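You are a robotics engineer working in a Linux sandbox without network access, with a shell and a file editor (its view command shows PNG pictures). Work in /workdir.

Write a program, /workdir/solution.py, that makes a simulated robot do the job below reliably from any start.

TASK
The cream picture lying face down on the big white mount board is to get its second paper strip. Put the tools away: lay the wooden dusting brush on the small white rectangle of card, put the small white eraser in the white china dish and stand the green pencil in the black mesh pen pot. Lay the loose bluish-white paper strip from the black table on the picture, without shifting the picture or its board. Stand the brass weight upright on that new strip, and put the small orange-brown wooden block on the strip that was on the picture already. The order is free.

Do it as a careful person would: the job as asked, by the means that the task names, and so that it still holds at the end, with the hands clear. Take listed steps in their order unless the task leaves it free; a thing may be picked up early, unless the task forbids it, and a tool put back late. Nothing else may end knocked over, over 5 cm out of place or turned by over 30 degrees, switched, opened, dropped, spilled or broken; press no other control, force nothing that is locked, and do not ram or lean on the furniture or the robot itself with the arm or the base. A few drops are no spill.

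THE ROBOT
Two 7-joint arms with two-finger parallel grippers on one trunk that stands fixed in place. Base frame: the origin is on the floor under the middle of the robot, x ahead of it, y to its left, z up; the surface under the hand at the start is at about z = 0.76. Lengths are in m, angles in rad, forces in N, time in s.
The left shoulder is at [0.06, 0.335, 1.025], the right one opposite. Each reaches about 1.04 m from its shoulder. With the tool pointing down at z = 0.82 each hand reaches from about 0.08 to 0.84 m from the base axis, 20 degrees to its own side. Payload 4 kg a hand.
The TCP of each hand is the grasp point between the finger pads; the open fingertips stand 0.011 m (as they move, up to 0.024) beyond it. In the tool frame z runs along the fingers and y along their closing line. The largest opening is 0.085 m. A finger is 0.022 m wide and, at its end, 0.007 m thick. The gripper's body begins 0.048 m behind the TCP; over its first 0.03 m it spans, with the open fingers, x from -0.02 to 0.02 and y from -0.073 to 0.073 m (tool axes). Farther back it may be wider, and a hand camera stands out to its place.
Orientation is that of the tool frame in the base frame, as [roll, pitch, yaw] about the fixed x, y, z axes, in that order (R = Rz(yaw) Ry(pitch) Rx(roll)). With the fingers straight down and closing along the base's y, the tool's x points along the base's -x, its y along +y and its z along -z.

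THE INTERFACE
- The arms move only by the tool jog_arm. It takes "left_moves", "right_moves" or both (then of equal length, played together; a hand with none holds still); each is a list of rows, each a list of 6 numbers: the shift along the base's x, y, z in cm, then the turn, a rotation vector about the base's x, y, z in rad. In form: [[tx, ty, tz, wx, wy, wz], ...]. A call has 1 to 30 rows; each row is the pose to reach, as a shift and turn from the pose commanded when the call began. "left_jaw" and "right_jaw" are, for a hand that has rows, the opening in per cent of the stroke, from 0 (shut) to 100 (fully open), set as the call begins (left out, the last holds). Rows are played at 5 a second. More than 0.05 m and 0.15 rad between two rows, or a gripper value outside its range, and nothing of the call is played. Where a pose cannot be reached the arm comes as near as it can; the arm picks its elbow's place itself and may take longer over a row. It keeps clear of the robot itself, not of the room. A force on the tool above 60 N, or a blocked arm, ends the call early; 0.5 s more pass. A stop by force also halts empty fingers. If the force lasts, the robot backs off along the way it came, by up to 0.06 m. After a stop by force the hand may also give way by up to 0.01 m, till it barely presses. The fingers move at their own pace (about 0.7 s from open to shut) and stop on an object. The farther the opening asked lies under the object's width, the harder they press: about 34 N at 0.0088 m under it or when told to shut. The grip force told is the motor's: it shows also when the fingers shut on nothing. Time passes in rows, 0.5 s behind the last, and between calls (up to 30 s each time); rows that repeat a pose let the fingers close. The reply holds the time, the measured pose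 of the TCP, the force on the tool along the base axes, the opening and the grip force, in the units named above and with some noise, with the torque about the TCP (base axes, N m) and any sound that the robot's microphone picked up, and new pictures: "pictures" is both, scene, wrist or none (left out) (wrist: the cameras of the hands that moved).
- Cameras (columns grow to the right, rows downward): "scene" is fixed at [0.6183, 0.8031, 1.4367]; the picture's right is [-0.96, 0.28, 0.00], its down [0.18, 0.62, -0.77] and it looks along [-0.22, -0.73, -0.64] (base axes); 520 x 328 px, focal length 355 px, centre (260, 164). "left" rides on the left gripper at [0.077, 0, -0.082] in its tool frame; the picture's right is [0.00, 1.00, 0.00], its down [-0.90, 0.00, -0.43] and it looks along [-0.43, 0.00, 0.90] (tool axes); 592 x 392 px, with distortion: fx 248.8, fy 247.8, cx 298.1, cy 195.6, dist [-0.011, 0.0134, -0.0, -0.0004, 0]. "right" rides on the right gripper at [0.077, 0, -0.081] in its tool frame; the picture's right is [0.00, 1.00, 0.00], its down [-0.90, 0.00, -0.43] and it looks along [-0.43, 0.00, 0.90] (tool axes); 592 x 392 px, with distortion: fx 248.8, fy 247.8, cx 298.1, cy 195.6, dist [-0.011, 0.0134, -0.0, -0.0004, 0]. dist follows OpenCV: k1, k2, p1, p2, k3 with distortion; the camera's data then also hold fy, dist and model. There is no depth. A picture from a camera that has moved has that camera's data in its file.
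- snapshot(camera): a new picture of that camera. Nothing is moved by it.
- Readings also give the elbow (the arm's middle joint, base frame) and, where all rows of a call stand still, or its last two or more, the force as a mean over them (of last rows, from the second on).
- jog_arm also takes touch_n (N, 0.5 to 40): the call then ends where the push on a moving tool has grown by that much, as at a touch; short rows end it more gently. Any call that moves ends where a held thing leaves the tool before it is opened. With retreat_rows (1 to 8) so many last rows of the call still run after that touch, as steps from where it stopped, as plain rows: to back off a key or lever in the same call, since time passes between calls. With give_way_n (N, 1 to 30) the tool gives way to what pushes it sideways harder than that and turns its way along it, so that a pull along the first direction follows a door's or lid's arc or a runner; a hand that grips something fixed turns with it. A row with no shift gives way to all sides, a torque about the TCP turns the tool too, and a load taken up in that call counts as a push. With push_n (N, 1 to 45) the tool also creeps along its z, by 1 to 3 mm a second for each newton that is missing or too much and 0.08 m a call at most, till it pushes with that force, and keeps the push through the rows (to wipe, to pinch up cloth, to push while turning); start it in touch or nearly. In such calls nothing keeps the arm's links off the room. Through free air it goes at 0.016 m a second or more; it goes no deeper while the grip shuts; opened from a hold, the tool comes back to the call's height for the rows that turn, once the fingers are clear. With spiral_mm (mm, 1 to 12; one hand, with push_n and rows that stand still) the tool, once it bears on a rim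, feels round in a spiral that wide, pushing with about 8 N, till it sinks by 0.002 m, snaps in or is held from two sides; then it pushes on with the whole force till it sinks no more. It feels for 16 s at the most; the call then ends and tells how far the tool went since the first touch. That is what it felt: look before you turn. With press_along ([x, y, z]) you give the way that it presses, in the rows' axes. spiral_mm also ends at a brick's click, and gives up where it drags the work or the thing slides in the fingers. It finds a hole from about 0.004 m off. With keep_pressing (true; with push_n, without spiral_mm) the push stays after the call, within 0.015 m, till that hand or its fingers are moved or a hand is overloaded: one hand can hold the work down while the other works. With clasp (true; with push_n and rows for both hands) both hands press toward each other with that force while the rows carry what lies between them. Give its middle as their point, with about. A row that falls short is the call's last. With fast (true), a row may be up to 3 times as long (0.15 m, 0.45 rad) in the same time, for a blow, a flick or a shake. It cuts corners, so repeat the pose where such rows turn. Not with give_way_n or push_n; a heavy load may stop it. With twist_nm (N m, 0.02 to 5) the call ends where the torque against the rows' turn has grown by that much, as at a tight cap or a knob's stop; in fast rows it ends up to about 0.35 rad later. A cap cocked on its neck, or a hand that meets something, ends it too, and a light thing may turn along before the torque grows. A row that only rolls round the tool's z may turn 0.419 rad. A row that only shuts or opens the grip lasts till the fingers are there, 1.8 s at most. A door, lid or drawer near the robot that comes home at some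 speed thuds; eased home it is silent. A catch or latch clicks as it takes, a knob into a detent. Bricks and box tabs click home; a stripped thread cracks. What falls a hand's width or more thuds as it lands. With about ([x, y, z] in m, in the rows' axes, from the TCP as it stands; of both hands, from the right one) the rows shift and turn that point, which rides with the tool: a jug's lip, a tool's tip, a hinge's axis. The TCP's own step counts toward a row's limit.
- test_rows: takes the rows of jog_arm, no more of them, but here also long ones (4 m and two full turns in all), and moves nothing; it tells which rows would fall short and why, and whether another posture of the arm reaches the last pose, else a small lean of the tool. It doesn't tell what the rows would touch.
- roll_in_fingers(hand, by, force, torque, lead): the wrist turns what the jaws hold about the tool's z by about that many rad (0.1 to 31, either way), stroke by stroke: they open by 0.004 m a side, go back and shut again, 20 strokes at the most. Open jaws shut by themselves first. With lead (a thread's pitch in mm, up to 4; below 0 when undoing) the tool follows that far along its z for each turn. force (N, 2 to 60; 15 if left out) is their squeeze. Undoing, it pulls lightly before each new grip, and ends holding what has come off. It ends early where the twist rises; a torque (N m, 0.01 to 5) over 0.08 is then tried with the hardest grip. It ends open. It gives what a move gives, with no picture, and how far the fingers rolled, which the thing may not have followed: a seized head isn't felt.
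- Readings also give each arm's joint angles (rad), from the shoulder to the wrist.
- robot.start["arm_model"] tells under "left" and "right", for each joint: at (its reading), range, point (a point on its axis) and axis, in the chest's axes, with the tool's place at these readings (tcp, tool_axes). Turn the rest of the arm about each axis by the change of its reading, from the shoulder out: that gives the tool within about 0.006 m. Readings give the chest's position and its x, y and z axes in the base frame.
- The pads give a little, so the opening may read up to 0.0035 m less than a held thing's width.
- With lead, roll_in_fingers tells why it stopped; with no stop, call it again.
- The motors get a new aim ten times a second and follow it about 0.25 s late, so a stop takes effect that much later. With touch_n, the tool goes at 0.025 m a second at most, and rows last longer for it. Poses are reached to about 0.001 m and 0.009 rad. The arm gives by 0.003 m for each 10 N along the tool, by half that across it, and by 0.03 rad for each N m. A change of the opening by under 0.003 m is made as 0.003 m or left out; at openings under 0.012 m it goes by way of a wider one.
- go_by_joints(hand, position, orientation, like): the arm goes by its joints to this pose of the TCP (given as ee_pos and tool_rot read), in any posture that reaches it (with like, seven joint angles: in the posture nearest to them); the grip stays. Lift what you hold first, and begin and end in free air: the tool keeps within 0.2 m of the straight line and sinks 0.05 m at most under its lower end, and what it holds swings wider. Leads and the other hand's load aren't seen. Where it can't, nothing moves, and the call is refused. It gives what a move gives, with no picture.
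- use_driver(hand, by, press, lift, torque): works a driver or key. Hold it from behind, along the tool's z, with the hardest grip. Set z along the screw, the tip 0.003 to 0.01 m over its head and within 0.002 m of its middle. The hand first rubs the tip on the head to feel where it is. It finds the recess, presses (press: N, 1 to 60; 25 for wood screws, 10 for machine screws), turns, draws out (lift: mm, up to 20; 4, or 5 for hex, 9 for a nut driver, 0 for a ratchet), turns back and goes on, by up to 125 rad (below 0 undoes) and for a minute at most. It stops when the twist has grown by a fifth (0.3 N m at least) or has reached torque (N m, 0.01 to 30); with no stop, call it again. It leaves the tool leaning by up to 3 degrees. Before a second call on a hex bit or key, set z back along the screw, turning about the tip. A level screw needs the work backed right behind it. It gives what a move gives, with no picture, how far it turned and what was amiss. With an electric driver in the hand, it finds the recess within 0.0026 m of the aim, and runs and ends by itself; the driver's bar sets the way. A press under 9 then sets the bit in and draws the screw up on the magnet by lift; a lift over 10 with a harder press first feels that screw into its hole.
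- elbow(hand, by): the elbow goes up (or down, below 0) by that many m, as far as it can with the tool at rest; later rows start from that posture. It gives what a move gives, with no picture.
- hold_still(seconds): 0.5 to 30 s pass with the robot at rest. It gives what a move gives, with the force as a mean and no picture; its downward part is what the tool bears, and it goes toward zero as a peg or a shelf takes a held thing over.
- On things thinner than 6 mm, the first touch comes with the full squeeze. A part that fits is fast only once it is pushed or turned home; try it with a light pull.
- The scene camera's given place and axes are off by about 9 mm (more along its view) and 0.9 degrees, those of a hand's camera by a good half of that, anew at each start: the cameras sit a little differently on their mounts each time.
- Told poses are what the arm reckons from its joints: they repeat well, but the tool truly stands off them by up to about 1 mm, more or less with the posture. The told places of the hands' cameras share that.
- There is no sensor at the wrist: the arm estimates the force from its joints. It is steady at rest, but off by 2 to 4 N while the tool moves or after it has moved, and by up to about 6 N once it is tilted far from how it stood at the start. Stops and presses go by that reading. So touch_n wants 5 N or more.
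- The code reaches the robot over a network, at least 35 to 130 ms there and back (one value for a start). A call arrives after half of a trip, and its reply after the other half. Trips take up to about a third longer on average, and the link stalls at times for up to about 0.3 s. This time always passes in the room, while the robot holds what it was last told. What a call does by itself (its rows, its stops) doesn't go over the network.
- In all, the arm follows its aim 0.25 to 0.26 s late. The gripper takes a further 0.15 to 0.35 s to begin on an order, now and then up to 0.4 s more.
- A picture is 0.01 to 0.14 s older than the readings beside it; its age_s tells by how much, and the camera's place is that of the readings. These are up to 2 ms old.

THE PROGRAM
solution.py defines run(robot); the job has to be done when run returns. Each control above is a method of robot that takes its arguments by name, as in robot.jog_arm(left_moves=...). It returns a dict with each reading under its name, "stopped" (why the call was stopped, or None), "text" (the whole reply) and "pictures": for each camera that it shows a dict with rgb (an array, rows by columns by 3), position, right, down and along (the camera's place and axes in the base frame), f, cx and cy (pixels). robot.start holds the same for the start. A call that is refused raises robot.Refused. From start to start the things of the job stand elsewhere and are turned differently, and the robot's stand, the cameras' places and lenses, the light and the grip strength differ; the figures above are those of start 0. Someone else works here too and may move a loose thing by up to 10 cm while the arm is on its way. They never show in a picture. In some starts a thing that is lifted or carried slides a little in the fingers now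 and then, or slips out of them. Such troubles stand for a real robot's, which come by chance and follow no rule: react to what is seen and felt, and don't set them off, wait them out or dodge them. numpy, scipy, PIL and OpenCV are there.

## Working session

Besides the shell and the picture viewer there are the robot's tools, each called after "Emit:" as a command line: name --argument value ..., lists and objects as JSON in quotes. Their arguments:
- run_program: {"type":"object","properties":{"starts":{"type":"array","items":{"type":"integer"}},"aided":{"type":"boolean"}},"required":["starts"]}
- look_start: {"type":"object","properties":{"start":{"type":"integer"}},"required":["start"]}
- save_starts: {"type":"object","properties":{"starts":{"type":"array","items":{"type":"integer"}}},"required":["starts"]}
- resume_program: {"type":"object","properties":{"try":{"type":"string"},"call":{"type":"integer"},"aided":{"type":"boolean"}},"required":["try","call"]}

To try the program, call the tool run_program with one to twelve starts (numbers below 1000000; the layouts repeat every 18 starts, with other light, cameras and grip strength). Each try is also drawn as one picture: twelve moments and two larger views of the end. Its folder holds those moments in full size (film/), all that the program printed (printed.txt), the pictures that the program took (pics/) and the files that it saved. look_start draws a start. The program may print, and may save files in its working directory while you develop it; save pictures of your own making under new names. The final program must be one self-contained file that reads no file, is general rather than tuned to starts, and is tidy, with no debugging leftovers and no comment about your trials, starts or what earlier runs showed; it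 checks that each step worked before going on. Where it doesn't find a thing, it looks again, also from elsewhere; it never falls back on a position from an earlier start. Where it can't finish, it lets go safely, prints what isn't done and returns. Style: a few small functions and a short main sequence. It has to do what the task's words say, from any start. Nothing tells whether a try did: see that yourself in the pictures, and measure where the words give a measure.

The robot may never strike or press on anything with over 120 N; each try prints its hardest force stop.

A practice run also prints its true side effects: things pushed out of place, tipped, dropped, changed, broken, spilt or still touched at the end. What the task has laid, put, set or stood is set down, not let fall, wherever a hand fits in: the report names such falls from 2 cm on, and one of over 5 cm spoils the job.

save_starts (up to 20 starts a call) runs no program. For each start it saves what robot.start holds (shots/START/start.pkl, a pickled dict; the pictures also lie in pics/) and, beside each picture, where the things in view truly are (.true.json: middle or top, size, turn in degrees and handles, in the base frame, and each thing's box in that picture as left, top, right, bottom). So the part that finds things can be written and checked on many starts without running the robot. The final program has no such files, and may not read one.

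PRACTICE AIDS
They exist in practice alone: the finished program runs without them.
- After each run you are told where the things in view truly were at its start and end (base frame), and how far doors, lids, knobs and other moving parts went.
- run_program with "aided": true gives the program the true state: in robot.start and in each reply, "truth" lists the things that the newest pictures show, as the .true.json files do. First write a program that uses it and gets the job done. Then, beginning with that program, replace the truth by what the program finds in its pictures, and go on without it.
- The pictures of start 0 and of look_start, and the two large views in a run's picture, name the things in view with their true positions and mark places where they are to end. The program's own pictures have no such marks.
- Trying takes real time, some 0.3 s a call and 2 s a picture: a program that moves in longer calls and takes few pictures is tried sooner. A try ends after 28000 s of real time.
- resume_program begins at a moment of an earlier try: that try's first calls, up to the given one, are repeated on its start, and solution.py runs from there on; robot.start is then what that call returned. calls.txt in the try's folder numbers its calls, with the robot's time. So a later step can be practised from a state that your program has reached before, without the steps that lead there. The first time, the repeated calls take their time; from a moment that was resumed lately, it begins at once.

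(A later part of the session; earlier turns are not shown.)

Emit:
run_program --starts '[16,4,20,21]' --aided true

```text
start 16: the program ran to its end; ended at 321 s after 162 calls; force stops 0; side effects: none; picture: runs/018_start16/film.png
truly, at the start (base frame, m): flat dusting brush middle [0.408, 0.27, 0.765], turned 0.0 degrees; mount board offcut middle [0.892, 0.322, 0.761], turned 52.0 degrees; eraser middle [0.432, 0.107, 0.767], turned -3.0 degrees; white china dish middle [0.478, -0.421, 0.781], turned 134.0 degrees; green pencil middle [0.806, 0.2, 0.764], turned -166.0 degrees; pen pot middle [0.841, 0.081, 0.809], turned 53.0 degrees; paper strip middle [0.43, -0.18, 0.76], its own corners [[0.402, -0.032, 0.76], [0.412, -0.329, 0.76], [0.458, -0.328, 0.761], [0.448, -0.031, 0.761]], 100% lying open; watercolour picture middle [0.475, 0.22, 0.761], its own corners [[0.387, 0.359, 0.762], [0.398, 0.076, 0.763], [0.562, 0.082, 0.762], [0.551, 0.365, 0.762]], 100% lying open; brass paper weight middle [0.737, 0.113, 0.782], turned -69.0 degrees; pine offcut middle [0.674, 0.311, 0.767], turned -130.0 degrees; picture's paper strip middle [0.532, 0.23, 0.762], its own corners [[0.503, 0.378, 0.763], [0.515, 0.081, 0.763], [0.562, 0.083, 0.762], [0.549, 0.38, 0.762]], 100% lying open; white mount board middle [0.476, 0.218, 0.761], turned -88.0 degrees; third length of tape middle [0.514, 0.542, 0.775], its own corners [[0.5, 0.551, 0.761], [0.53, 0.54, 0.761], [0.531, 0.541, 0.79], [0.5, 0.55, 0.79]], 18% lying open; second length of tape middle [0.542, 0.554, 0.775], its own corners [[0.531, 0.54, 0.761], [0.545, 0.573, 0.761], [0.546, 0.569, 0.79], [0.532, 0.541, 0.79]], 19% lying open; opened tape roll middle [0.521, 0.564,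 0.775], turned -90.0 degrees; fourth length of tape middle [0.499, 0.568, 0.775], its own corners [[0.506, 0.584, 0.761], [0.499, 0.552, 0.761], [0.5, 0.551, 0.79], [0.507, 0.584, 0.79]], 19% lying open
truly, at the end (base frame, m): flat dusting brush middle [0.893, 0.321, 0.766], turned -38.0 degrees; mount board offcut middle [0.892, 0.322, 0.761], turned 52.0 degrees; eraser middle [0.483, -0.422, 0.771], turned -15.0 degrees; white china dish middle [0.478, -0.421, 0.781], turned 134.0 degrees; green pencil middle [0.806, 0.2, 0.764], turned -166.0 degrees; pen pot middle [0.841, 0.081, 0.809], turned 53.0 degrees; paper strip middle [0.46, 0.222, 0.761], its own corners [[0.433, 0.37, 0.762], [0.44, 0.073, 0.763], [0.487, 0.074, 0.763], [0.479, 0.371, 0.762]], 100% lying open; watercolour picture middle [0.476, 0.22, 0.761], its own corners [[0.39, 0.359, 0.762], [0.398, 0.076, 0.762], [0.561, 0.081, 0.762], [0.554, 0.364, 0.762]], 100% lying open; brass paper weight middle [0.46, 0.221, 0.783], turned 157.0 degrees; pine offcut middle [0.533, 0.231, 0.768], turned 93.0 degrees; picture's paper strip middle [0.533, 0.23, 0.762], its own corners [[0.505, 0.378, 0.763], [0.515, 0.081, 0.763], [0.561, 0.083, 0.762], [0.551, 0.38, 0.762]], 100% lying open; fourth length of tape middle [0.499, 0.568, 0.775], its own corners [[0.506, 0.584, 0.761], [0.499, 0.552, 0.761], [0.5, 0.551, 0.79], [0.507, 0.584, 0.79]], 19% lying open; third length of tape middle [0.514, 0.542, 0.775], its own corners [[0.5, 0.551, 0.761], [0.53, 0.54, 0.761], [0.531, 0.541, 0.79], [0.5, 0.55, 0.79]], 18% lying open; opened tape roll middle [0.521, 0.564, 0.775], turned -90.0 degrees; second length of tape middle [0.542, 0.554, 0.775], its own corners [[0.531, 0.54, 0.761], [0.545, 0.573,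 0.761], [0.546, 0.569, 0.79], [0.532, 0.541, 0.79]], 19% lying open; bone folder middle [0.425, -0.7, 0.763], turned 78.0 degrees
truly, parts that move: near turn button turns from 0 (shut) to 90 (open) degrees: 0 at the start, 0 to 0 on the way, 0 at the end; left turn button turns from 0 (shut) to 90 (open) degrees: 0 at the start, 0 to 0 on the way, 0 at the end
321 All done.

start 4: the program ran to its end; ended at 486 s after 252 calls; force stops 0; side effects: none; picture: runs/018_start4/film.png
truly, at the start (base frame, m): flat dusting brush middle [0.308, 0.27, 0.765], turned 0.0 degrees; mount board offcut middle [0.775, 0.299, 0.761], turned 149.0 degrees; eraser middle [0.328, 0.205, 0.767], turned 57.0 degrees; white china dish middle [0.4, -0.419, 0.781], turned 97.0 degrees; green pencil middle [0.572, 0.24, 0.764], turned 108.0 degrees; pen pot middle [0.711, 0.067, 0.809], turned -81.0 degrees; paper strip middle [0.33, -0.18, 0.76], its own corners [[0.302, -0.032, 0.76], [0.312, -0.329, 0.76], [0.358, -0.328, 0.761], [0.348, -0.031, 0.761]], 100% lying open; watercolour picture middle [0.375, 0.221, 0.761], its own corners [[0.287, 0.359, 0.762], [0.298, 0.076, 0.762], [0.462, 0.082, 0.762], [0.451, 0.365, 0.762]], 100% lying open; brass paper weight middle [0.432, -0.129, 0.782], turned 2.0 degrees; pine offcut middle [0.594, -0.012, 0.767], turned -87.0 degrees; picture's paper strip middle [0.432, 0.231, 0.762], its own corners [[0.403, 0.378, 0.763], [0.415, 0.081, 0.763], [0.461, 0.083, 0.762], [0.449, 0.38, 0.762]], 100% lying open; white mount board middle [0.376, 0.218, 0.761], turned -88.0 degrees; left turn button middle [0.653, -0.081, 0.792], turned to 0.0 degrees (shut 0.0, open 90.0); near turn button middle [0.541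, -0.283, 0.792], turned to 0.0 degrees (shut 0.0, open 90.0); filler sheet middle [0.665, -0.271, 0.785], its own corners [[0.57, -0.116, 0.785], [0.57, -0.426, 0.785], [0.76, -0.426, 0.785], [0.76, -0.116, 0.785]], 100% lying open; white window mat middle [0.665, -0.271, 0.784], turned -90.0 degrees
truly, at the end (base frame, m): flat dusting brush middle [0.776, 0.298, 0.766], turned 58.0 degrees; mount board offcut middle [0.775, 0.299, 0.761], turned 149.0 degrees; eraser middle [0.406, -0.417, 0.771], turned -15.0 degrees; white china dish middle [0.4, -0.419, 0.781], turned 97.0 degrees; green pencil middle [0.572, 0.24, 0.764], turned 108.0 degrees; pen pot middle [0.711, 0.067, 0.809], turned -81.0 degrees; paper strip middle [0.351, 0.222, 0.763], its own corners [[0.332, 0.368, 0.762], [0.324, 0.074, 0.762], [0.371, 0.073, 0.763], [0.379, 0.365, 0.762]], 100% lying open; watercolour picture middle [0.375, 0.22, 0.761], its own corners [[0.287, 0.359, 0.762], [0.298, 0.076, 0.762], [0.462, 0.082, 0.762], [0.451, 0.365, 0.762]], 100% lying open; brass paper weight middle [0.352, 0.22, 0.783], turned 17.0 degrees; pine offcut middle [0.433, 0.229, 0.768], turned -88.0 degrees; picture's paper strip middle [0.432, 0.23, 0.762], its own corners [[0.403, 0.378, 0.763], [0.415, 0.081, 0.763], [0.461, 0.083, 0.762], [0.449, 0.38, 0.762]], 100% lying open; fourth length of tape middle [0.399, 0.568, 0.775], its own corners [[0.406, 0.584, 0.761], [0.399, 0.552, 0.761], [0.4, 0.551, 0.79], [0.407, 0.584, 0.79]], 19% lying open; opened tape roll middle [0.421, 0.564, 0.775], turned -90.0 degrees; third length of tape middle [0.414, 0.542, 0.775], its own corners [[0.399, 0.551, 0.761], [0.43, 0.54, 0.761], [0.431, 0.541, 0.79], [0.4, 0.55, 0.79]], 18% lying open; second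 length of tape middle [0.442, 0.554, 0.775], its own corners [[0.431, 0.54, 0.761], [0.445, 0.573, 0.761], [0.445, 0.569, 0.79], [0.432, 0.541, 0.79]], 19% lying open; bone folder middle [0.325, -0.7, 0.763], turned 78.0 degrees
truly, parts that move: left turn button turns from 0 (shut) to 90 (open) degrees: 0 at the start, 0 to 0 on the way, 0 at the end; near turn button turns from 0 (shut) to 90 (open) degrees: 0 at the start, 0 to 0 on the way, 0 at the end; right turn button turns from 0 (shut) to 90 (open) degrees: 0 at the start, 0 to 0 on the way, 0 at the end; far turn button turns from 0 (shut) to 90 (open) degrees: 0 at the start, 0 to 0 on the way, 0 at the end
78 Trying again to lay the brush on the card: the brush did not get to the card.
230 Trying again to lay the second strip on the picture: the strip cannot be taken without shifting the picture.
486 All done.

start 20: the program ran to its end; ended at 469 s after 237 calls; force stops 0; side effects: none; picture: runs/018_start20/film.png
truly, at the start (base frame, m): flat dusting brush middle [0.358, 0.37, 0.765], turned 0.0 degrees; mount board offcut middle [0.739, 0.444, 0.761], turned 45.0 degrees; eraser middle [0.373, 0.242, 0.767], turned 78.0 degrees; white china dish middle [0.505, -0.14, 0.781], turned -90.0 degrees; green pencil middle [0.621, 0.26, 0.764], turned 71.0 degrees; pen pot middle [0.788, 0.201, 0.809], turned -114.0 degrees; paper strip middle [0.38, -0.08, 0.76], its own corners [[0.352, 0.068, 0.76], [0.362, -0.229, 0.76], [0.408, -0.228, 0.761], [0.398, 0.069, 0.761]], 100% lying open; watercolour picture middle [0.425, 0.32, 0.761], its own corners [[0.337, 0.459, 0.762], [0.348, 0.176, 0.763], [0.512, 0.182, 0.762], [0.501, 0.465, 0.762]], 100% lying open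; brass paper weight middle [0.586, 0.082, 0.782], turned -68.0 degrees; pine offcut middle [0.752, 0.306, 0.767], turned 36.0 degrees; picture's paper strip middle [0.482, 0.33, 0.762], its own corners [[0.453, 0.478, 0.763], [0.465, 0.181, 0.763], [0.512, 0.183, 0.762], [0.499, 0.48, 0.762]], 100% lying open; white mount board middle [0.426, 0.318, 0.761], turned -88.0 degrees; near turn button middle [0.591, -0.183, 0.792], turned to 0.0 degrees (shut 0.0, open 90.0); left turn button middle [0.703, 0.019, 0.792], turned to 0.0 degrees (shut 0.0, open 90.0)
truly, at the end (base frame, m): flat dusting brush middle [0.741, 0.444, 0.766], turned -45.0 degrees; mount board offcut middle [0.739, 0.444, 0.761], turned 45.0 degrees; eraser middle [0.503, -0.136, 0.771], turned -180.0 degrees; white china dish middle [0.505, -0.14, 0.781], turned -90.0 degrees; green pencil middle [0.803, 0.194, 0.836], turned -28.0 degrees; pen pot middle [0.788, 0.201, 0.809], turned -114.0 degrees; paper strip middle [0.409, 0.323, 0.761], its own corners [[0.379, 0.47, 0.762], [0.393, 0.173, 0.763], [0.44, 0.175, 0.763], [0.426, 0.472, 0.762]], 100% lying open; watercolour picture middle [0.425, 0.32, 0.761], its own corners [[0.337, 0.459, 0.762], [0.348, 0.176, 0.762], [0.512, 0.182, 0.762], [0.501, 0.465, 0.762]], 100% lying open; brass paper weight middle [0.411, 0.321, 0.783], turned -5.0 degrees; pine offcut middle [0.484, 0.331, 0.768], turned 92.0 degrees; picture's paper strip middle [0.482, 0.33, 0.762], its own corners [[0.453, 0.478, 0.763], [0.465, 0.181, 0.763], [0.512, 0.183, 0.762], [0.499, 0.48, 0.762]], 100% lying open; bone folder middle [0.375, -0.6, 0.763], turned 78.0 degrees; opened tape roll middle [0.471, 0.664, 0.775], turned -90.0 degrees; aluminium ruler middle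 [0.622, 0.583, 0.764], turned -88.0 degrees; brown backing board middle [0.65, -0.605, 0.761], turned 1.0 degrees; white mount board middle [0.426, 0.318, 0.761], turned -88.0 degrees
truly, parts that move: near turn button turns from 0 (shut) to 90 (open) degrees: 0 at the start, 0 to 0 on the way, 0 at the end; left turn button turns from 0 (shut) to 90 (open) degrees: 0 at the start, 0 to 0 on the way, 0 at the end; far turn button turns from 0 (shut) to 90 (open) degrees: 0 at the start, 0 to 0 on the way, 0 at the end
469 All done.

start 21: the program ran to its end; ended at 279 s after 142 calls; force stops 0; side effects: none; picture: runs/018_start21/film.png
truly, at the start (base frame, m): flat dusting brush middle [0.408, 0.27, 0.765], turned 0.0 degrees; mount board offcut middle [0.771, 0.345, 0.761], turned 5.0 degrees; eraser middle [0.431, 0.185, 0.767], turned 133.0 degrees; white china dish middle [0.53, -0.291, 0.781], turned -1.0 degrees; green pencil middle [0.739, 0.112, 0.764], turned 86.0 degrees; pen pot middle [0.857, 0.113, 0.809], turned 160.0 degrees; paper strip middle [0.43, -0.18, 0.76], its own corners [[0.402, -0.032, 0.76], [0.412, -0.329, 0.76], [0.458, -0.328, 0.761], [0.448, -0.031, 0.761]], 100% lying open; watercolour picture middle [0.475, 0.22, 0.761], its own corners [[0.387, 0.359, 0.762], [0.398, 0.076, 0.762], [0.562, 0.082, 0.762], [0.551, 0.365, 0.762]], 100% lying open; brass paper weight middle [0.535, -0.02, 0.782], turned -54.0 degrees; pine offcut middle [0.667, 0.217, 0.767], turned -117.0 degrees; picture's paper strip middle [0.532, 0.23, 0.762], its own corners [[0.503, 0.378, 0.763], [0.515, 0.081, 0.763], [0.561, 0.083, 0.762], [0.549, 0.38, 0.762]], 100% lying open; white mount board middle [0.476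, 0.218, 0.761], turned -88.0 degrees; third length of tape middle [0.514, 0.542, 0.775], its own corners [[0.5, 0.551, 0.761], [0.53, 0.54, 0.761], [0.531, 0.541, 0.79], [0.5, 0.55, 0.79]], 18% lying open; second length of tape middle [0.542, 0.554, 0.775], its own corners [[0.531, 0.54, 0.761], [0.545, 0.573, 0.761], [0.546, 0.569, 0.79], [0.532, 0.541, 0.79]], 19% lying open; fourth length of tape middle [0.499, 0.568, 0.775], its own corners [[0.506, 0.584, 0.761], [0.499, 0.552, 0.761], [0.5, 0.551, 0.79], [0.507, 0.584, 0.79]], 19% lying open; opened tape roll middle [0.521, 0.564, 0.775], turned -90.0 degrees
truly, at the end (base frame, m): flat dusting brush middle [0.771, 0.344, 0.766], turned -85.0 degrees; mount board offcut middle [0.771, 0.345, 0.761], turned 5.0 degrees; eraser middle [0.535, -0.29, 0.771], turned 0.0 degrees; white china dish middle [0.53, -0.291, 0.781], turned -1.0 degrees; green pencil middle [0.868, 0.101, 0.836], turned -46.0 degrees; pen pot middle [0.857, 0.113, 0.809], turned 160.0 degrees; paper strip middle [0.459, 0.222, 0.761], its own corners [[0.43, 0.37, 0.762], [0.442, 0.073, 0.763], [0.488, 0.075, 0.763], [0.476, 0.372, 0.763]], 100% lying open; watercolour picture middle [0.475, 0.22, 0.761], its own corners [[0.387, 0.359, 0.762], [0.398, 0.076, 0.762], [0.562, 0.082, 0.762], [0.551, 0.365, 0.762]], 100% lying open; brass paper weight middle [0.462, 0.224, 0.783], turned -6.0 degrees; pine offcut middle [0.532, 0.231, 0.768], turned 93.0 degrees; picture's paper strip middle [0.532, 0.23, 0.762], its own corners [[0.503, 0.378, 0.763], [0.515, 0.081, 0.763], [0.561, 0.083, 0.762], [0.549, 0.38, 0.762]], 100% lying open; opened tape roll middle [0.521, 0.564, 0.775], turned -90.0 degrees; first length of tape middle [0.527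, 0.583, 0.776], its own corners [[0.545, 0.573, 0.761], [0.506, 0.584, 0.764], [0.505, 0.584, 0.79], [0.545, 0.569, 0.79]], 18% lying open; second length of tape middle [0.542, 0.554, 0.775], its own corners [[0.531, 0.54, 0.761], [0.545, 0.573, 0.761], [0.546, 0.569, 0.79], [0.532, 0.541, 0.79]], 19% lying open; bone folder middle [0.425, -0.7, 0.763], turned 78.0 degrees; aluminium ruler middle [0.672, 0.483, 0.764], turned -88.0 degrees
truly, parts that move: near turn button turns from 0 (shut) to 90 (open) degrees: 0 at the start, 0 to 0 on the way, 0 at the end; left turn button turns from 0 (shut) to 90 (open) degrees: 0 at the start, 0 to 0 on the way, 0 at the end; far turn button turns from 0 (shut) to 90 (open) degrees: 0 at the start, 0 to 0 on the way, 0 at the end
279 All done.
```

```bash
cd /workdir && grep END runs/018*/log.txt; grep -E "PRINT|PLAN|INJECT|None \[|False|truth paper strip|left the tool" runs/018_start20/log.txt | cut -c1-150 | head -70
```

```text
runs/018_start16/log.txt: 321.0 #162 END picture 3 board 0 old 2
runs/018_start20/log.txt: 469.0 #237 END picture 1 board 0 old 0
runs/018_start21/log.txt: 278.6 #142 END picture 0 board 0 old 0
runs/018_start4/log.txt: 486.0 #252 END picture 0 board 0 old 0
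  46.3 #16 PLAN brush left cost 0.32 Hold(along=-0.035, width=0.02, tips=0.002, cost=0.0) pitch 0.00 tilt 0.00
  72.0 #25   locate card None [0.7406, 0.4441] yaw 135 err 1.6 0.1
  85.0 #33 PLAN eraser left cost 0.73 Hold(along=0, width=0.017, tips=0.0035, cost=0.0) pitch 0.00 tilt 0.00
 124.8 #52 PLAN block left cost 1.38 Hold(along=0.02, width=0.02, tips=0.004, cost=0.3) pitch 0.00 tilt 0.00
 144.6 #62   locate first strip None [0.4842, 0.3316] yaw 92 err 2.2 1.6
 173.3 #79    truth paper strip [0.38, -0.08, 0.76] -> [0.381, -0.072, 0.764] yaw None None tilt None 0.785
 175.2 #80    truth paper strip [0.381, -0.072, 0.764] -> [0.379, -0.065, 0.769] yaw None None tilt None 0.8
 176.2 #81 jog_arm l 30 {} [0.3773, 0.067, 0.7954] w0.0550 F [0, -2, -2] q [0.7, 0.6, -0.0, 1.9, 0.0, 0.6, -0.7] stopped in row 3 (left hand): the hel
 176.2 #81    truth paper strip [0.379, -0.065, 0.769] -> [0.379, -0.066, 0.761] yaw None None tilt None 0.764
 183.6 #86   locate second strip None [0.4105, 0.3191] yaw 92 err 31.5 385.1
 183.6 #86   locate loose strip None [0.4105, 0.3191] yaw 92 err 31.5 385.1
 187.3 #88   locate second strip None [0.4105, 0.3191] yaw 92 err 31.5 385.1
 187.3 #88   locate loose strip None [0.4105, 0.3191] yaw 92 err 31.5 385.1
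 193.4 #90   locate second strip None [0.4105, 0.3191] yaw 92 err 31.5 385.1
 193.4 #90   locate loose strip None [0.4105, 0.3191] yaw 92 err 31.5 385.1
 200.1 #93   spot second strip False
 200.1 #93   spot loose strip False
 202.3 #95   spot second strip False
 202.3 #95   spot loose strip False
 208.3 #98   spot second strip False
 208.3 #98   spot loose strip False
 211.2 #100   spot second strip False
 211.2 #100   spot loose strip False
 213.9 #102   spot second strip False
 213.9 #102   spot loose strip False
 215.7 #104   spot second strip False
 215.7 #104   spot loose strip False
 219.2 #106   spot second strip False
 219.2 #106   spot loose strip False
 223.2 #108   spot second strip False
 223.2 #108   spot loose strip False
 225.0 #110   spot second strip False
 225.0 #110   spot loose strip False
 228.6 #112   spot second strip False
 228.6 #112   spot loose strip False
 236.8 #115   spot second strip False
 236.8 #115   locate board None [0.4285, 0.3198] yaw 92 err 2.5 1.8
 256.4 #125    truth paper strip [0.379, -0.066, 0.761] -> [0.38, -0.06, 0.764] yaw None None tilt None 0.785
 258.4 #126    truth paper strip [0.38, -0.06, 0.764] -> [0.377, -0.048, 0.769] yaw None None tilt None 0.801
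 259.5 #127 jog_arm l 30 {} [0.3783, 0.0867, 0.7955] w0.0550 F [-1, -3, -2] q [0.6, 0.6, -0.0, 2.0, 0.0, 0.6, -0.7] stopped in row 4 (left hand): the 
 259.5 #127    truth paper strip [0.377, -0.048, 0.769] -> [0.378, -0.048, 0.761] yaw None None tilt None 0.764
 266.4 #132   locate second strip None [0.4105, 0.3191] yaw 92 err 32.5 367.1
 266.4 #132   locate loose strip None [0.4105, 0.3191] yaw 92 err 32.5 367.1
 270.0 #134   locate second strip None [0.4105, 0.3191] yaw 92 err 32.5 367.1
 270.0 #134   locate loose strip None [0.4105, 0.3191] yaw 92 err 32.5 367.1
 276.1 #136   locate second strip None [0.4105, 0.3191] yaw 92 err 32.5 367.1
 276.1 #136   locate loose strip None [0.4105, 0.3191] yaw 92 err 32.5 367.1
 282.7 #139   spot second strip False
 301.2 #149    truth paper strip [0.378, -0.048, 0.761] -> [0.379, -0.042, 0.764] yaw None None tilt None 0.785
 303.0 #150    truth paper strip [0.379, -0.042, 0.764] -> [0.377, -0.033, 0.768] yaw None None tilt None 0.799
 304.1 #151 jog_arm l 30 {} [0.3771, 0.0985, 0.795] w0.0550 F [1, -2, 0] q [0.6, 0.6, -0.0, 2.0, 0.0, 0.6, -0.6] stopped in row 3 (left hand): the hel
 304.1 #151    truth paper strip [0.377, -0.033, 0.768] -> [0.377, -0.036, 0.761] yaw None None tilt None 0.764
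 311.1 #156   locate second strip None [0.4105, 0.3191] yaw 92 err 33.5 355.1
 311.1 #156   locate loose strip None [0.4105, 0.3191] yaw 92 err 33.5 355.1
 314.7 #158   locate second strip None [0.4105, 0.3191] yaw 92 err 33.5 355.1
 314.7 #158   locate loose strip None [0.4105, 0.3191] yaw 92 err 33.5 355.1
 320.8 #160   locate second strip None [0.4105, 0.3191] yaw 92 err 33.5 355.1
 320.8 #160   locate loose strip None [0.4105, 0.3191] yaw 92 err 33.5 355.1
 327.5 #163   spot second strip False
 345.9 #173    truth paper strip [0.377, -0.036, 0.761] -> [0.378, -0.03, 0.764] yaw None None tilt None 0.786
 347.8 #174    truth paper strip [0.378, -0.03, 0.764] -> [0.375, -0.018, 0.769] yaw None None tilt None 0.8
 354.4 #175    truth paper strip [0.375, -0.018, 0.769] -> [0.409, 0.332, 0.772] yaw None None tilt None 0.809
 355.8 #176    truth paper strip [0.409, 0.332, 0.772] -> [0.409, 0.33, 0.767] yaw None None tilt None 0.795
 357.6 #177    truth paper strip [0.409, 0.33, 0.767] -> [0.409, 0.322, 0.761] yaw None None tilt None 0.765
 362.6 #181 PLAN weight left cost 0.48 Hold(along=0, width=0.05, tips=0.004, cost=0.0) pitch 0.00 tilt 0.00
 390.0 #199 PLAN pencil left cost 0.37 Hold(along=0.05, width=0.0075, tips=-0.0018, cost=0.0) pitch 0.00 tilt 0.00
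 469.0 #237 PRINT All done.
```

```bash
cd /workdir && grep -E "PRINT|PLAN|INJECT|(locate|spot) (second|loose) strip|truth paper strip|left the tool|truth flat" runs/018_start4/log.txt | cut -c1-130 | head -80
```

```text
  47.3 #16   spot loose strip True score 0.91 [0.3314, -0.1812] err 1.4 -1.2
  47.3 #16 PLAN brush left cost 0.51 Hold(along=-0.035, width=0.02, tips=0.002, cost=0.0) pitch -0.13 tilt 0.00
  75.2 #24 jog_arm l 29 {} [0.7261, 0.3205, 0.8121] w0.0000 F [-2, -2, -2] q [-0.1, 1.1, -0.4, 0.9, 0.4, 1.2, 1.6] stopped in row 
  75.2 #24    truth flat dusting brush [0.308, 0.27, 0.765] -> [0.687, 0.283, 0.765] yaw 0.0 -96.0 tilt 2 None
  77.9 #26 PRINT Trying again to lay the brush on the card: the brush did not get to the card.
  88.5 #32 PLAN brush left cost 0.31 Hold(along=-0.035, width=0.02, tips=0.002, cost=0.0) pitch 0.00 tilt 0.00
 107.1 #40    truth flat dusting brush [0.687, 0.283, 0.765] -> [0.776, 0.299, 0.79] yaw -96.0 50.0 tilt 2 None
 109.6 #43    truth flat dusting brush [0.776, 0.299, 0.79] -> [0.776, 0.299, 0.778] yaw 50.0 59.0 tilt 2 None
 112.0 #44    truth flat dusting brush [0.776, 0.299, 0.778] -> [0.776, 0.299, 0.769] yaw 59.0 58.0 tilt 2 None
 113.2 #45    truth flat dusting brush [0.776, 0.299, 0.769] -> [0.776, 0.298, 0.766] yaw 58.0 58.0 tilt 0 None
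 121.7 #50 PLAN eraser right cost 0.61 Hold(along=0, width=0.017, tips=0.0035, cost=0.0) pitch 0.00 tilt 0.00
 159.6 #70 PLAN block left cost 0.71 Hold(along=0, width=0.02, tips=0.004, cost=0.0) pitch 0.00 tilt 0.00
 195.6 #90   locate loose strip moved 0.0023 score 0.85 [0.3318, -0.179] yaw 92 err 1.8 1.0
 197.8 #92   locate loose strip moved 0.0012 score 0.52 [0.3312, -0.1788] yaw 92 err 1.2 1.2
 207.8 #97    truth paper strip [0.33, -0.18, 0.76] -> [0.331, -0.17, 0.765] yaw None None tilt None 0.79
 209.6 #98    truth paper strip [0.331, -0.17, 0.765] -> [0.329, -0.164, 0.768] yaw None None tilt None 0.799
 210.8 #99 jog_arm l 24 {} [0.3288, -0.0386, 0.7947] w0.0552 F [-3, 1, -2] q [0.9, 0.7, -0.0, 1.8, 0.0, 0.7, -1.0] stopped in row 
 210.8 #99    truth paper strip [0.329, -0.164, 0.768] -> [0.328, -0.168, 0.762] yaw None None tilt None 0.774
 210.8 #99 INJECT drop strip 0.7
 227.0 #108   locate second strip None [0.3606, 0.2178] yaw 93 err 32.6 385.8
 227.0 #108   locate loose strip None [0.3606, 0.2178] yaw 93 err 32.6 385.8
 229.9 #110   locate second strip moved 0.1148 score 0.42 [0.4713, 0.189] yaw 93 err 143.3 357.0
 229.9 #110 PRINT Trying again to lay the second strip on the picture: the strip cannot be taken without shifting the picture.
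 234.7 #114   locate second strip None [0.4713, 0.189] yaw 93 err 143.3 357.0
 234.7 #114   locate loose strip None [0.4713, 0.189] yaw 93 err 143.3 357.0
 239.3 #116   locate second strip None [0.4713, 0.189] yaw 93 err 143.3 357.0
 239.3 #116   locate loose strip None [0.4713, 0.189] yaw 93 err 143.3 357.0
 247.2 #118   locate second strip None [0.4713, 0.189] yaw 93 err 143.3 357.0
 247.2 #118   locate loose strip None [0.4713, 0.189] yaw 93 err 143.3 357.0
 255.0 #121   spot second strip False
 255.0 #121   spot loose strip False
 257.4 #123   spot second strip False
 257.4 #123   spot loose strip False
 263.4 #126   spot second strip False
 263.4 #126   spot loose strip False
 265.7 #128   spot second strip False
 265.7 #128   spot loose strip False
 268.4 #130   spot second strip False
 268.4 #130   spot loose strip False
 270.5 #132   spot second strip False
 270.5 #132   spot loose strip False
 273.9 #134   spot second strip False
 273.9 #134   spot loose strip False
 277.7 #136   spot second strip False
 277.7 #136   spot loose strip False
 279.5 #138   spot second strip False
 279.5 #138   spot loose strip False
 283.1 #140   spot second strip False
 283.1 #140   spot loose strip False
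 290.8 #143   spot second strip False
 290.8 #143   spot loose strip False
 292.6 #145   spot second strip False
 292.6 #145   spot loose strip False
 296.4 #147   spot second strip False
 296.4 #147   spot loose strip False
 301.2 #149   spot second strip False
 301.2 #149   spot loose strip True score 0.69 [0.3285, -0.169] err 0.5 -1.0
 308.8 #152   locate loose strip moved 0.0015 score 0.79 [0.3292, -0.1681] yaw 93 err 1.2 -0.1
 310.9 #154   locate loose strip moved 0.0014 score 0.49 [0.3286, -0.1688] yaw 93 err 0.6 -0.8
 320.4 #159    truth paper strip [0.328, -0.168, 0.762] -> [0.328, -0.158, 0.765] yaw None None tilt None 0.79
 322.3 #160 jog_arm l 6 {} [0.322, -0.0587, 0.7956] w0.0549 F [0, 1, -3] q [1.0, 0.7, -0.0, 1.8, 0.0, 0.7, -1.0] stopped in row 6 
 322.3 #160    truth paper strip [0.328, -0.158, 0.765] -> [0.326, -0.162, 0.762] yaw None None tilt None 0.774
 337.9 #168   locate second strip None [0.3605, 0.2186] yaw 93 err 34.5 380.6
 337.9 #168   locate loose strip None [0.3605, 0.2186] yaw 93 err 34.5 380.6
 340.8 #170   locate second strip None [0.3605, 0.2186] yaw 93 err 34.5 380.6
 340.8 #170   locate loose strip None [0.3605, 0.2186] yaw 93 err 34.5 380.6
 345.5 #172   locate second strip None [0.3605, 0.2186] yaw 93 err 34.5 380.6
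 345.5 #172   locate loose strip None [0.3605, 0.2186] yaw 93 err 34.5 380.6
 353.1 #175   spot second strip False
 353.1 #175   spot loose strip False
 355.6 #177   spot second strip False
 355.6 #177   spot loose strip False
 361.6 #180   spot second strip False
 361.6 #180   spot loose strip False
 364.1 #182   spot second strip False
 364.1 #182   spot loose strip False
 366.8 #184   spot second strip False
 366.8 #184   spot loose strip False
 368.9 #186   spot second strip False
 368.9 #186   spot loose strip False
```

```bash
cd /workdir && grep -nE "#(7[2-9]|8[0-3]|12[0-7]|14[4-9]|15[01]|16[89]|17[0-7]) " runs/018_start20/log.txt | grep -v go_by | sed -E 's/q \[[^]]*\]//; s/yaw None None tilt None//' | cut -c1-190; grep -n "left the tool" -r runs/018_start20/calls.txt | head -3 | cut -c1-400
```

```text
97: 162.3 #72   locate loose strip moved 0.0047 score 0.86 [0.379, -0.078] yaw 92 err -1.0 2.0
98: 164.6 #73 jog_arm l 6 {'left_jaw': 100.0} [0.376, 0.0305, 0.8316] w0.0850 F [2, -1, 1]  
99: 164.6 #74   locate loose strip moved 0.0009 score 0.49 [0.379, -0.0774] yaw 92 err -1.0 2.6
100: 165.7 #75 jog_arm l 1 {'left_jaw': 100.0} [0.3761, 0.0318, 0.8214] w0.0850 F [0, -1, 1]  
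101: 168.1 #76 jog_arm l 9 {'touch_n': 8} [0.3763, 0.0306, 0.7791] w0.0850 F [0, 0, -2]  
102: 169.9 #77 jog_arm l 8 {'touch_n': 5} [0.376, 0.0309, 0.7717] w0.0850 F [0, -1, 0]  stopped in row 6 (left hand): the force on the tool changed by as much as was asked; the c
103: 170.9 #78 jog_arm l 2 {'push_n': 8} [0.3762, 0.0296, 0.771] w0.0862 F [-1, 0, 10]  
104: 173.3 #79 jog_arm l 6 {'push_n': 8, 'left_jaw': 64.7} [0.3779, 0.0284, 0.7802] w0.0566 F [0, -3, 8]  
105: 173.3 #79    truth paper strip [0.38, -0.08, 0.76] -> [0.381, -0.072, 0.764]  0.785
106: 175.2 #80 jog_arm l 6 {} [0.3744, 0.0333, 0.7949] w0.0550 F [0, -2, -1]  
107: 175.2 #80    truth paper strip [0.381, -0.072, 0.764] -> [0.379, -0.065, 0.769]  0.8
108: 176.2 #81 jog_arm l 30 {} [0.3773, 0.067, 0.7954] w0.0550 F [0, -2, -2]  stopped in row 3 (left hand): the held thing left the tool; the commanded pose is now the 
109: 176.2 #81    truth paper strip [0.379, -0.065, 0.769] -> [0.379, -0.066, 0.761]  0.764
110: 177.7 #82 jog_arm l 1 {'left_jaw': 100.0} [0.3772, 0.067, 0.7957] w0.0850 F [0, -2, -2]  
111: 179.3 #83 jog_arm l 5 {} [0.3766, 0.0671, 0.8351] w0.0850 F [1, -1, -2]  
163: 247.3 #120   locate loose strip moved 0.0010 score 0.49 [0.3783, -0.064] yaw 91 err -0.7 2.0
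164: 248.3 #121 jog_arm l 1 {'left_jaw': 100.0} [0.3762, 0.0442, 0.8213] w0.0850 F [0, -2, 1]  
165: 250.8 #122 jog_arm l 9 {'touch_n': 8} [0.3752, 0.0442, 0.7795] w0.0850 F [1, 0, 1]  
166: 253.0 #123 jog_arm l 9 {'touch_n': 5} [0.3757, 0.0442, 0.7713] w0.0850 F [2, -1, 1]  stopped in row 8 (left hand): the force on the tool changed by as much as was asked; the c
167: 254.0 #124 jog_arm l 2 {'push_n': 8} [0.3758, 0.0437, 0.771] w0.0854 F [2, -1, 6]  
168: 256.4 #125 jog_arm l 6 {'push_n': 8, 'left_jaw': 64.7} [0.3768, 0.0404, 0.7801] w0.0562 F [0, -4, 8]  
169: 256.4 #125    truth paper strip [0.379, -0.066, 0.761] -> [0.38, -0.06, 0.764]  0.785
170: 258.4 #126 jog_arm l 6 {} [0.3743, 0.0491, 0.7956] w0.0550 F [2, -1, -3]  
171: 258.4 #126    truth paper strip [0.38, -0.06, 0.764] -> [0.377, -0.048, 0.769]  0.801
172: 259.5 #127 jog_arm l 30 {} [0.3783, 0.0867, 0.7955] w0.0550 F [-1, -3, -2]  stopped in row 4 (left hand): the held thing left the tool; the commanded pose is now the 
173: 259.5 #127    truth paper strip [0.377, -0.048, 0.769] -> [0.378, -0.048, 0.761]  0.764
195: 292.5 #144   locate loose strip moved 0.0006 score 0.49 [0.377, -0.0457] yaw 90 err -1.0 2.3
196: 293.5 #145 jog_arm l 1 {'left_jaw': 100.0} [0.3758, 0.0631, 0.8217] w0.0846 F [1, -2, 0]  
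197: 295.9 #146 jog_arm l 9 {'touch_n': 8} [0.3766, 0.063, 0.7792] w0.0846 F [1, -1, 1]  
198: 298.0 #147 jog_arm l 8 {'touch_n': 5} [0.3763, 0.0627, 0.7715] w0.0850 F [0, 1, 3]  stopped in row 7 (left hand): the force on the tool changed by as much as was asked; the c
199: 299.0 #148 jog_arm l 2 {'push_n': 8} [0.3763, 0.0618, 0.771] w0.0854 F [1, 0, 6]  
200: 301.2 #149 jog_arm l 6 {'push_n': 8, 'left_jaw': 64.7} [0.3776, 0.0588, 0.7803] w0.0562 F [0, -4, 9]  
201: 301.2 #149    truth paper strip [0.378, -0.048, 0.761] -> [0.379, -0.042, 0.764]  0.785
202: 303.0 #150 jog_arm l 6 {} [0.3751, 0.0667, 0.795] w0.0550 F [3, -2, -2]  
203: 303.0 #150    truth paper strip [0.379, -0.042, 0.764] -> [0.377, -0.033, 0.768]  0.799
204: 304.1 #151 jog_arm l 30 {} [0.3771, 0.0985, 0.795] w0.0550 F [1, -2, 0]  stopped in row 3 (left hand): the held thing left the tool; the commanded pose is now the 
205: 304.1 #151    truth paper strip [0.377, -0.033, 0.768] -> [0.377, -0.036, 0.761]  0.764
227: 337.3 #168   locate loose strip moved 0.0013 score 0.49 [0.3762, -0.0335] yaw 91 err -0.8 2.5
228: 338.4 #169 jog_arm l 1 {'left_jaw': 100.0} [0.3734, 0.0753, 0.8218] w0.0850 F [2, -1, 0]  
229: 340.8 #170 jog_arm l 9 {'touch_n': 8} [0.3744, 0.0746, 0.7791] w0.0850 F [1, -1, 0]  
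230: 342.5 #171 jog_arm l 8 {'touch_n': 5} [0.3747, 0.0743, 0.7718] w0.0850 F [-1, -1, 1]  stopped in row 6 (left hand): the force on the tool changed by as much as was asked; the c
231: 343.5 #172 jog_arm l 2 {'push_n': 8} [0.3747, 0.0732, 0.7711] w0.0854 F [0, -1, 10]  
232: 345.9 #173 jog_arm l 6 {'push_n': 8, 'left_jaw': 64.7} [0.376, 0.07, 0.78] w0.0569 F [1, -3, 7]  
233: 345.9 #173    truth paper strip [0.377, -0.036, 0.761] -> [0.378, -0.03, 0.764]  0.786
234: 347.8 #174 jog_arm l 6 {} [0.3729, 0.0797, 0.7935] w0.0554 F [0, -2, -3]  
235: 347.8 #174    truth paper strip [0.378, -0.03, 0.764] -> [0.375, -0.018, 0.769]  0.8
236: 354.4 #175 jog_arm l 30 {} [0.4064, 0.4281, 0.8029] w0.0554 F [0, -3, 0]  
237: 354.4 #175    truth paper strip [0.375, -0.018, 0.769] -> [0.409, 0.332, 0.772]  0.809
238: 355.8 #176 jog_arm l 4 {} [0.406, 0.4286, 0.7892] w0.0554 F [1, -3, 1]  
239: 355.8 #176    truth paper strip [0.409, 0.332, 0.772] -> [0.409, 0.33, 0.767]  0.795
240: 357.6 #177 jog_arm l 1 {'left_jaw': 100.0} [0.406, 0.4286, 0.7892] w0.0850 F [1, -3, 1]  
241: 357.6 #177    truth paper strip [0.409, 0.33, 0.767] -> [0.409, 0.322, 0.761]  0.765
```

```bash
cd /workdir && for d in runs/0*; do f=$d/log.txt; [ -f $f ] || continue; n=$(grep -E "w0\.05[3-6].*stopped in row [0-9]+ \(.* hand\): the held" $f | wc -l); m=$(grep -cE "push_n': 8, '(left|right)_jaw': 64" $f); [ $m -gt 0 ] && echo -n "$(basename $d):$n/$m  "; done; echo; cat tm.py
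```

```text
009_start0:0/1  009_start8:0/1  010_start1:0/1  010_start2:0/1  010_start3:0/1  010_start4:0/1  010_start5:0/1  010_start6:0/1  013_start10:0/1  013_start11:0/1  013_start7:0/1  013_start9:0/1  015_start12:0/1  015_start13:0/3  015_start14:0/2  015_start15:0/1  016_start12:0/3  016_start13:0/1  016_start15:0/1  016_start16:1/2  017_start16:5/5  017_start18:0/1  017_start19:0/1  017_start4:3/3  018_start16:0/3  018_start20:3/4  018_start21:0/1  018_start4:2/3  
# first truth change of each thing relative to the plan it falls in
import sys,re
for f in sys.argv[1:]:
    cur='survey'; o=[]; last=''
    for l in open(f+'/log.txt'):
        m=re.search(r'PLAN (\w+)',l)
        if m: cur=m[1]; held=False
        if "_jaw': 0.0" in l or 'push_n' in l: held=True; cur='strip' if 'push_n' in l else cur
        m=re.search(r'truth (.*?) (\[.*?\]) -> (\[.*?\])',l)
        if m:
            n=m[1]; a,b=eval(m[2]),eval(m[3]); d=((a[0]-b[0])**2+(a[1]-b[1])**2)**.5
            if cur=='survey' or not(held and (cur in n or (cur=='block' and 'pine' in n))):
                o.append('%s:%s %.0fmm @%s'%(cur,n.split()[-1],d*1e3,l.split()[1]))
        if 'left the tool' in l: o.append('SLIP '+cur)
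    print(f[5:],o)
```

```bash
cd /workdir && ls . old | tr '\n' ' '; ls -d runs/00* | tr '\n' ' '; for d in runs/00[1-8]*; do echo "== $d"; ls $d | tr '\n' ' '; echo; head -c 700 $d/printed.txt; done | cut -c1-200 | head -120
```

```text
.: base_exp.py lib_dev.py mk.sh mkby.py mont.py old pics runs shots solution.py src start0 stats.py t1.py tc.py te.py te2.py tik.py tm.py tp.py tq.py tq2.py tv.py v vv.py  old: src_v1 src_v2 runs/002_start0 runs/003_start0 runs/004_start0 runs/005_start0 runs/006_start0 runs/007_start0 runs/008_start0 runs/008_start17 runs/008_start6 runs/008_start8 runs/009_start0 runs/009_start8 == runs/002_start0
calls.txt film film.png pics printed.txt solution.py 
go 2.3s t 1.6 left [0.3297, 0.1998, 0.9502] [3.14, 0.0, 3.14] F [0.0, 0.8, 0.9] w 0.0853 0.0 None
go 3.4s t 3.9 right [0.42, -0.1205, 0.7993] [-3.14, 0.0, 3.141] F [2.1, -1.6, 0.0] w 0.0853 0.1 None
go 2.0s t 5.4 right [0.4202, -0.1192, 0.7908] [-3.141, 0.002, 3.141] F [0.7, -0.3, 0.8] w 0.0853 0.0 None
go 3.8s t 8.6 right [0.4203, -0.1203, 0.7709] [-3.141, 0.002, 3.141] F [0.1, -0.1, 1.8] w 0.0853 0.2 stopped in row 13 (right hand): the force on the tool changed by as much as was asked; the commande
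jog 1.3s t 9.7 right [0.4203, -0.1202, 0.7709] [-3.141, 0.002, 3.141] F [0.1, -0.1, 1.4] w 0.0853 0.0 None
go 1.6s t 11.2 right [0.== runs/003_start0
calls.txt film film.png pics printed.txt solution.py 
go 7.7s t 54.2 right [0.3263, -0.0802, 1.0635] [3.141, -0.002, -3.108] F [1.3, 0.8, -1.4] w 0.0016 8.0 None
    {'name': 'paper strip', 'centre': [0.328, -0.108, 0.963], 'corners': [[0.353, -0.141, 0.828], [0.349, -0.058, 1.026], [0.302, -0.059, 1.027], [0.307, -0.143, 0.828]], 'top_z': 1.063, 'own_corners'
go 5.5s t 55.5 right [0.3256, -0.0795, 0.9742] [3.141, -0.002, -3.108] F [-0.1, -2.6, -0.4] w 0.0016 8.2 None
    {'name': 'paper strip', 'centre': [0.328, -0.122, 0.885], 'corners': [[0.353, -0.16, 0.823], [0.348, -0.057, 0.937], [0.302, -0.058, 0.938], [0.306, -0.162, 0.== runs/004_start0
calls.txt film film.png pics printed.txt solution.py 
== pinch 90 50
Traceback (most recent call last):
  File "solution.py", line 45, in run
    b.go(h,[*p[:2],0.761+ext(j0*0.00085)+0.006],R,jaw=j0,hold=3)
    ~~~~^^^^^^^^^^^^^^^^^^^^^^^^^^^^^^^^^^^^^^^^^^^^^^^^^^^^^^^^
  File "solution.py", line 20, in go
    rows=s.rows(h,p,R,step); rows+= [rows[-1]]*hold
  File "solution.py", line 15, in rows
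    p0,R0=s.pose(h); d=np.array(p)-p0
          ~~~~~~^^^
  File "solution.py", line 13, in pose
    def pose(s,h): return np.array(s.las== runs/005_start0
calls.txt film film.png pics printed.txt solution.py 
== pinch 90 50
go 1.9s t 40.1 right [0.3275, -0.0961, 0.7817] [-3.141, -0.003, -3.103] F [1.9, 0.5, 1.0] w 0.0767 0.0 None
go 2.8s t 41.5 right [0.3277, -0.0959, 0.775] [-3.141, -0.003, -3.101] F [2.4, -0.2, 2.0] w 0.0772 0.1 stopped in row 4 (right hand): the force on the tool changed by as much as was asked; the command
jog 6.8s t 43.7 right [0.3274, -0.096, 0.7831] [3.141, 0.003, -3.11] F [2.4, -0.6, 5.1] w 0.0429 0.4 None
    pinched top 0.79 len 0.2631 open 0.95 [[0.303, -0.049, 0.76], [0.309, -0.312, 0.76], [0.355, -0.311, 0.761], [0.349, -0.048, 0.76]]
jog 8.6s t 45.8 right [0.3271, -0.0961, 0.8211] [-3.141, 0.004, -3.112== runs/006_start0
calls.txt film film.png pics printed.txt solution.py 
== pinch 90
    pinched t 43.3 w 0.0757 tip 0.7607 top 0.777 len 0.2871 [0.303, -0.037, 0.76] 
    lifted 1 t 44.6 w 0.0751 tip 0.7691 top 0.762 len 0.2972 [0.301, -0.032, 0.76] w 5 (right hand): the held thing left the too
    lifted 3 t 47.4 w 0.0751 tip 0.7955 top 0.762 len 0.2972 [0.301, -0.032, 0.76] 
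    released t 50.9 w 0.0853 tip 0.7927 top 0.762 len 0.2972 [0.301, -0.032, 0.76] 
== pinch 85
    pinched t 56.1 w 0.0728 tip 0.7604 top 0.781 len 0.2832 [0.302, -0.038, 0.76] 
    lifted 1 t 57.4 w 0.072 tip 0.7686 top 0.763 len 0.2973 [0.3, -0.032, 0.76] w 5 (right hand): the held thing left the too
    lifted 3 t 60.1 w 0.072 tip 0.7952 top 0.763 len 0.2973 [0.3, -0.032, 0.76] 
    re== runs/007_start0
calls.txt film film.png pics printed.txt solution.py 
== pinch 65
    pinched t 44.7 w 0.0564 tip 0.7602 top 0.787 len 0.2731 [0.303, -0.044, 0.761] 
    lifted 1 t 46.2 w 0.0551 tip 0.7680 top 0.795 len 0.2693 [0.301, -0.043, 0.769] 
    lifted 3 t 50.0 w 0.0551 tip 0.7950 top 0.822 len 0.2634 [0.301, -0.045, 0.795] 
    released t 53.4 w 0.0853 tip 0.7976 top 0.762 len 0.2972 [0.301, -0.025, 0.76] 
== pinch 56
    pinched t 59.2 w 0.0489 tip 0.7602 top 0.792 len 0.2642 [0.302, -0.042, 0.761] 
    lifted 1 t 60.8 w 0.0473 tip 0.7680 top 0.799 len 0.2614 [0.3, -0.04, 0.768] 
    lifted 3 t 64.5 w 0.0473 tip 0.7952 top 0.827 len 0.2546 [0.301, -0.042, 0.796] 
    released t 68.2 w 0.0853 tip 0.7989 top 0.768 len 0.2961 [0.301, -0.025, 0.76] 
== == runs/008_start0
calls.txt film film.png pics printed.txt solution.py views.pkl 
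right sv_near reach True err 0.0011 0.006 [-0.11, -0.3, -0.18, 2.17, -0.03, 0.83, -0.06] tw -0.19 None 6.5s
left sv_near reach True err 0.0004 0.006 [-0.41, -0.56, -0.59, 2.2, -0.28, 1.0, -0.07] tw 0.86 None 8.4s
left sv_side reach True err 0.0004 0.005 [-0.36, 0.22, -0.02, 2.04, -0.34, 1.0, 2.11] tw -1.89 None 3.1s
left sv_far reach True err 0.0013 0.003 [0.2, 0.37, 0.26, 1.48, -0.13, 0.87, 0.09] tw 0.04 None 4.2s
right sv_board reach True err 0.0016 0.003 [0.41, 0.23, -0.57, 2.0, 0.34, 0.46, -0.31] tw -0.01 None 3.4s
right sv_far reach True err 0.0023 0.006 [0.31, 0.44, -0.22, 1.36, 0.35, 0.97, -0.63] tw -0.46 None 2.9s
right None reach True err 0.0012 0.003 [-0.43, -0.22, 0.38, 2.11, -0.2== runs/008_start17
calls.txt film film.png pics printed.txt solution.py views.pkl 
right sv_near reach True err 0.0009 0.005 [-0.03, -0.3, -0.13, 2.17, 0.0, 0.83, -0.1] tw -0.20 None 5.0s
left sv_near reach True err 0.0012 0.004 [-2.16, 0.13, -2.25, 2.01, 0.18, 0.78, -0.17] tw 0.05 None 6.5s
left sv_side reach True err 0.0004 0.005 [-3.06, -0.76, -2.13, 1.45, -0.82, 1.54, 2.58] tw -1.99 None 3.4s
left sv_far reach True err 0.0013 0.007 [-2.4, -0.78, -1.6, 1.44, -1.08, 1.32, 0.74] tw 0.03 None 3.3s
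right sv_board reach True err 0.0010 0.005 [0.51, 0.6, -0.47, 1.44, 0.38, 0.68, -0.18] tw 0.10 None 4.5s
right sv_far reach True err 0.0015 0.003 [0.36, 0.44, -0.14, 1.37, 0.32, 0.96, -0.61] tw -0.47 None 3.4s
right None reach True err 0.0012 0.003 [-0.31, -0.23, 0.47, 2.12, -0.2== runs/008_start6
calls.txt film film.png pics printed.txt solution.py views.pkl 
right sv_near reach True err 0.0009 0.006 [-0.32, -0.31, -0.31, 2.16, -0.13, 0.84, 0.06] tw -0.20 None 6.8s
left sv_near reach True err 0.0007 0.004 [-0.19, -0.42, -0.74, 2.13, -0.07, 0.95, -0.53] tw 1.03 None 7.0s
left sv_side reach True err 0.0008 0.002 [-0.13, 0.19, 0.06, 2.08, -0.38, 0.97, 2.0] tw -1.74 None 4.8s
left sv_far reach True err 0.0008 0.003 [0.27, 0.38, 0.36, 1.48, -0.19, 0.87, 0.13] tw 0.03 None 3.2s
right sv_board reach True err 0.0005 0.004 [0.15, 0.16, -0.72, 2.1, 0.18, 0.43, -0.07] tw 0.10 None 4.0s
right sv_far reach True err 0.0014 0.004 [0.26, 0.45, -0.31, 1.37, 0.42, 0.98, -0.68] tw -0.46 None 3.5s
right None reach True err 0.0013 0.005 [-0.5, -0.22, 0.32, 2.11, -0.3== runs/008_start8
calls.txt film film.png pics printed.txt solution.py views.pkl 
right sv_near reach True err 0.0004 0.006 [0.26, -0.3, 0.07, 2.17, 0.14, 0.84, -0.26] tw -0.20 None 6.4s
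left sv_near reach True err 0.0008 0.004 [1.16, -0.2, 0.53, 2.09, 0.45, 0.91, -0.84] tw 0.51 None 6.4s
left sv_side reach True err 0.0006 0.008 [2.05, -0.95, 1.61, 1.77, 0.7, 1.25, 1.01] tw -1.84 None 3.4s
left sv_far reach True err 0.0010 0.011 [2.48, -0.52, 2.13, 1.49, 0.63, 0.98, -0.45] tw 0.01 None 3.1s
right sv_board reach True err 0.0014 0.007 [0.53, 0.34, -0.22, 1.81, -0.03, 0.5, 0.21] tw 0.19 None 4.3s
right sv_far reach True err 0.0013 0.008 [0.6, 0.44, 0.23, 1.38, 0.09, 0.94, -0.45] tw -0.47 None 3.7s
right None reach True err 0.0010 0.004 [0.14, -0.34, 0.76, 2.12, -0.04, 0.9, 0
```

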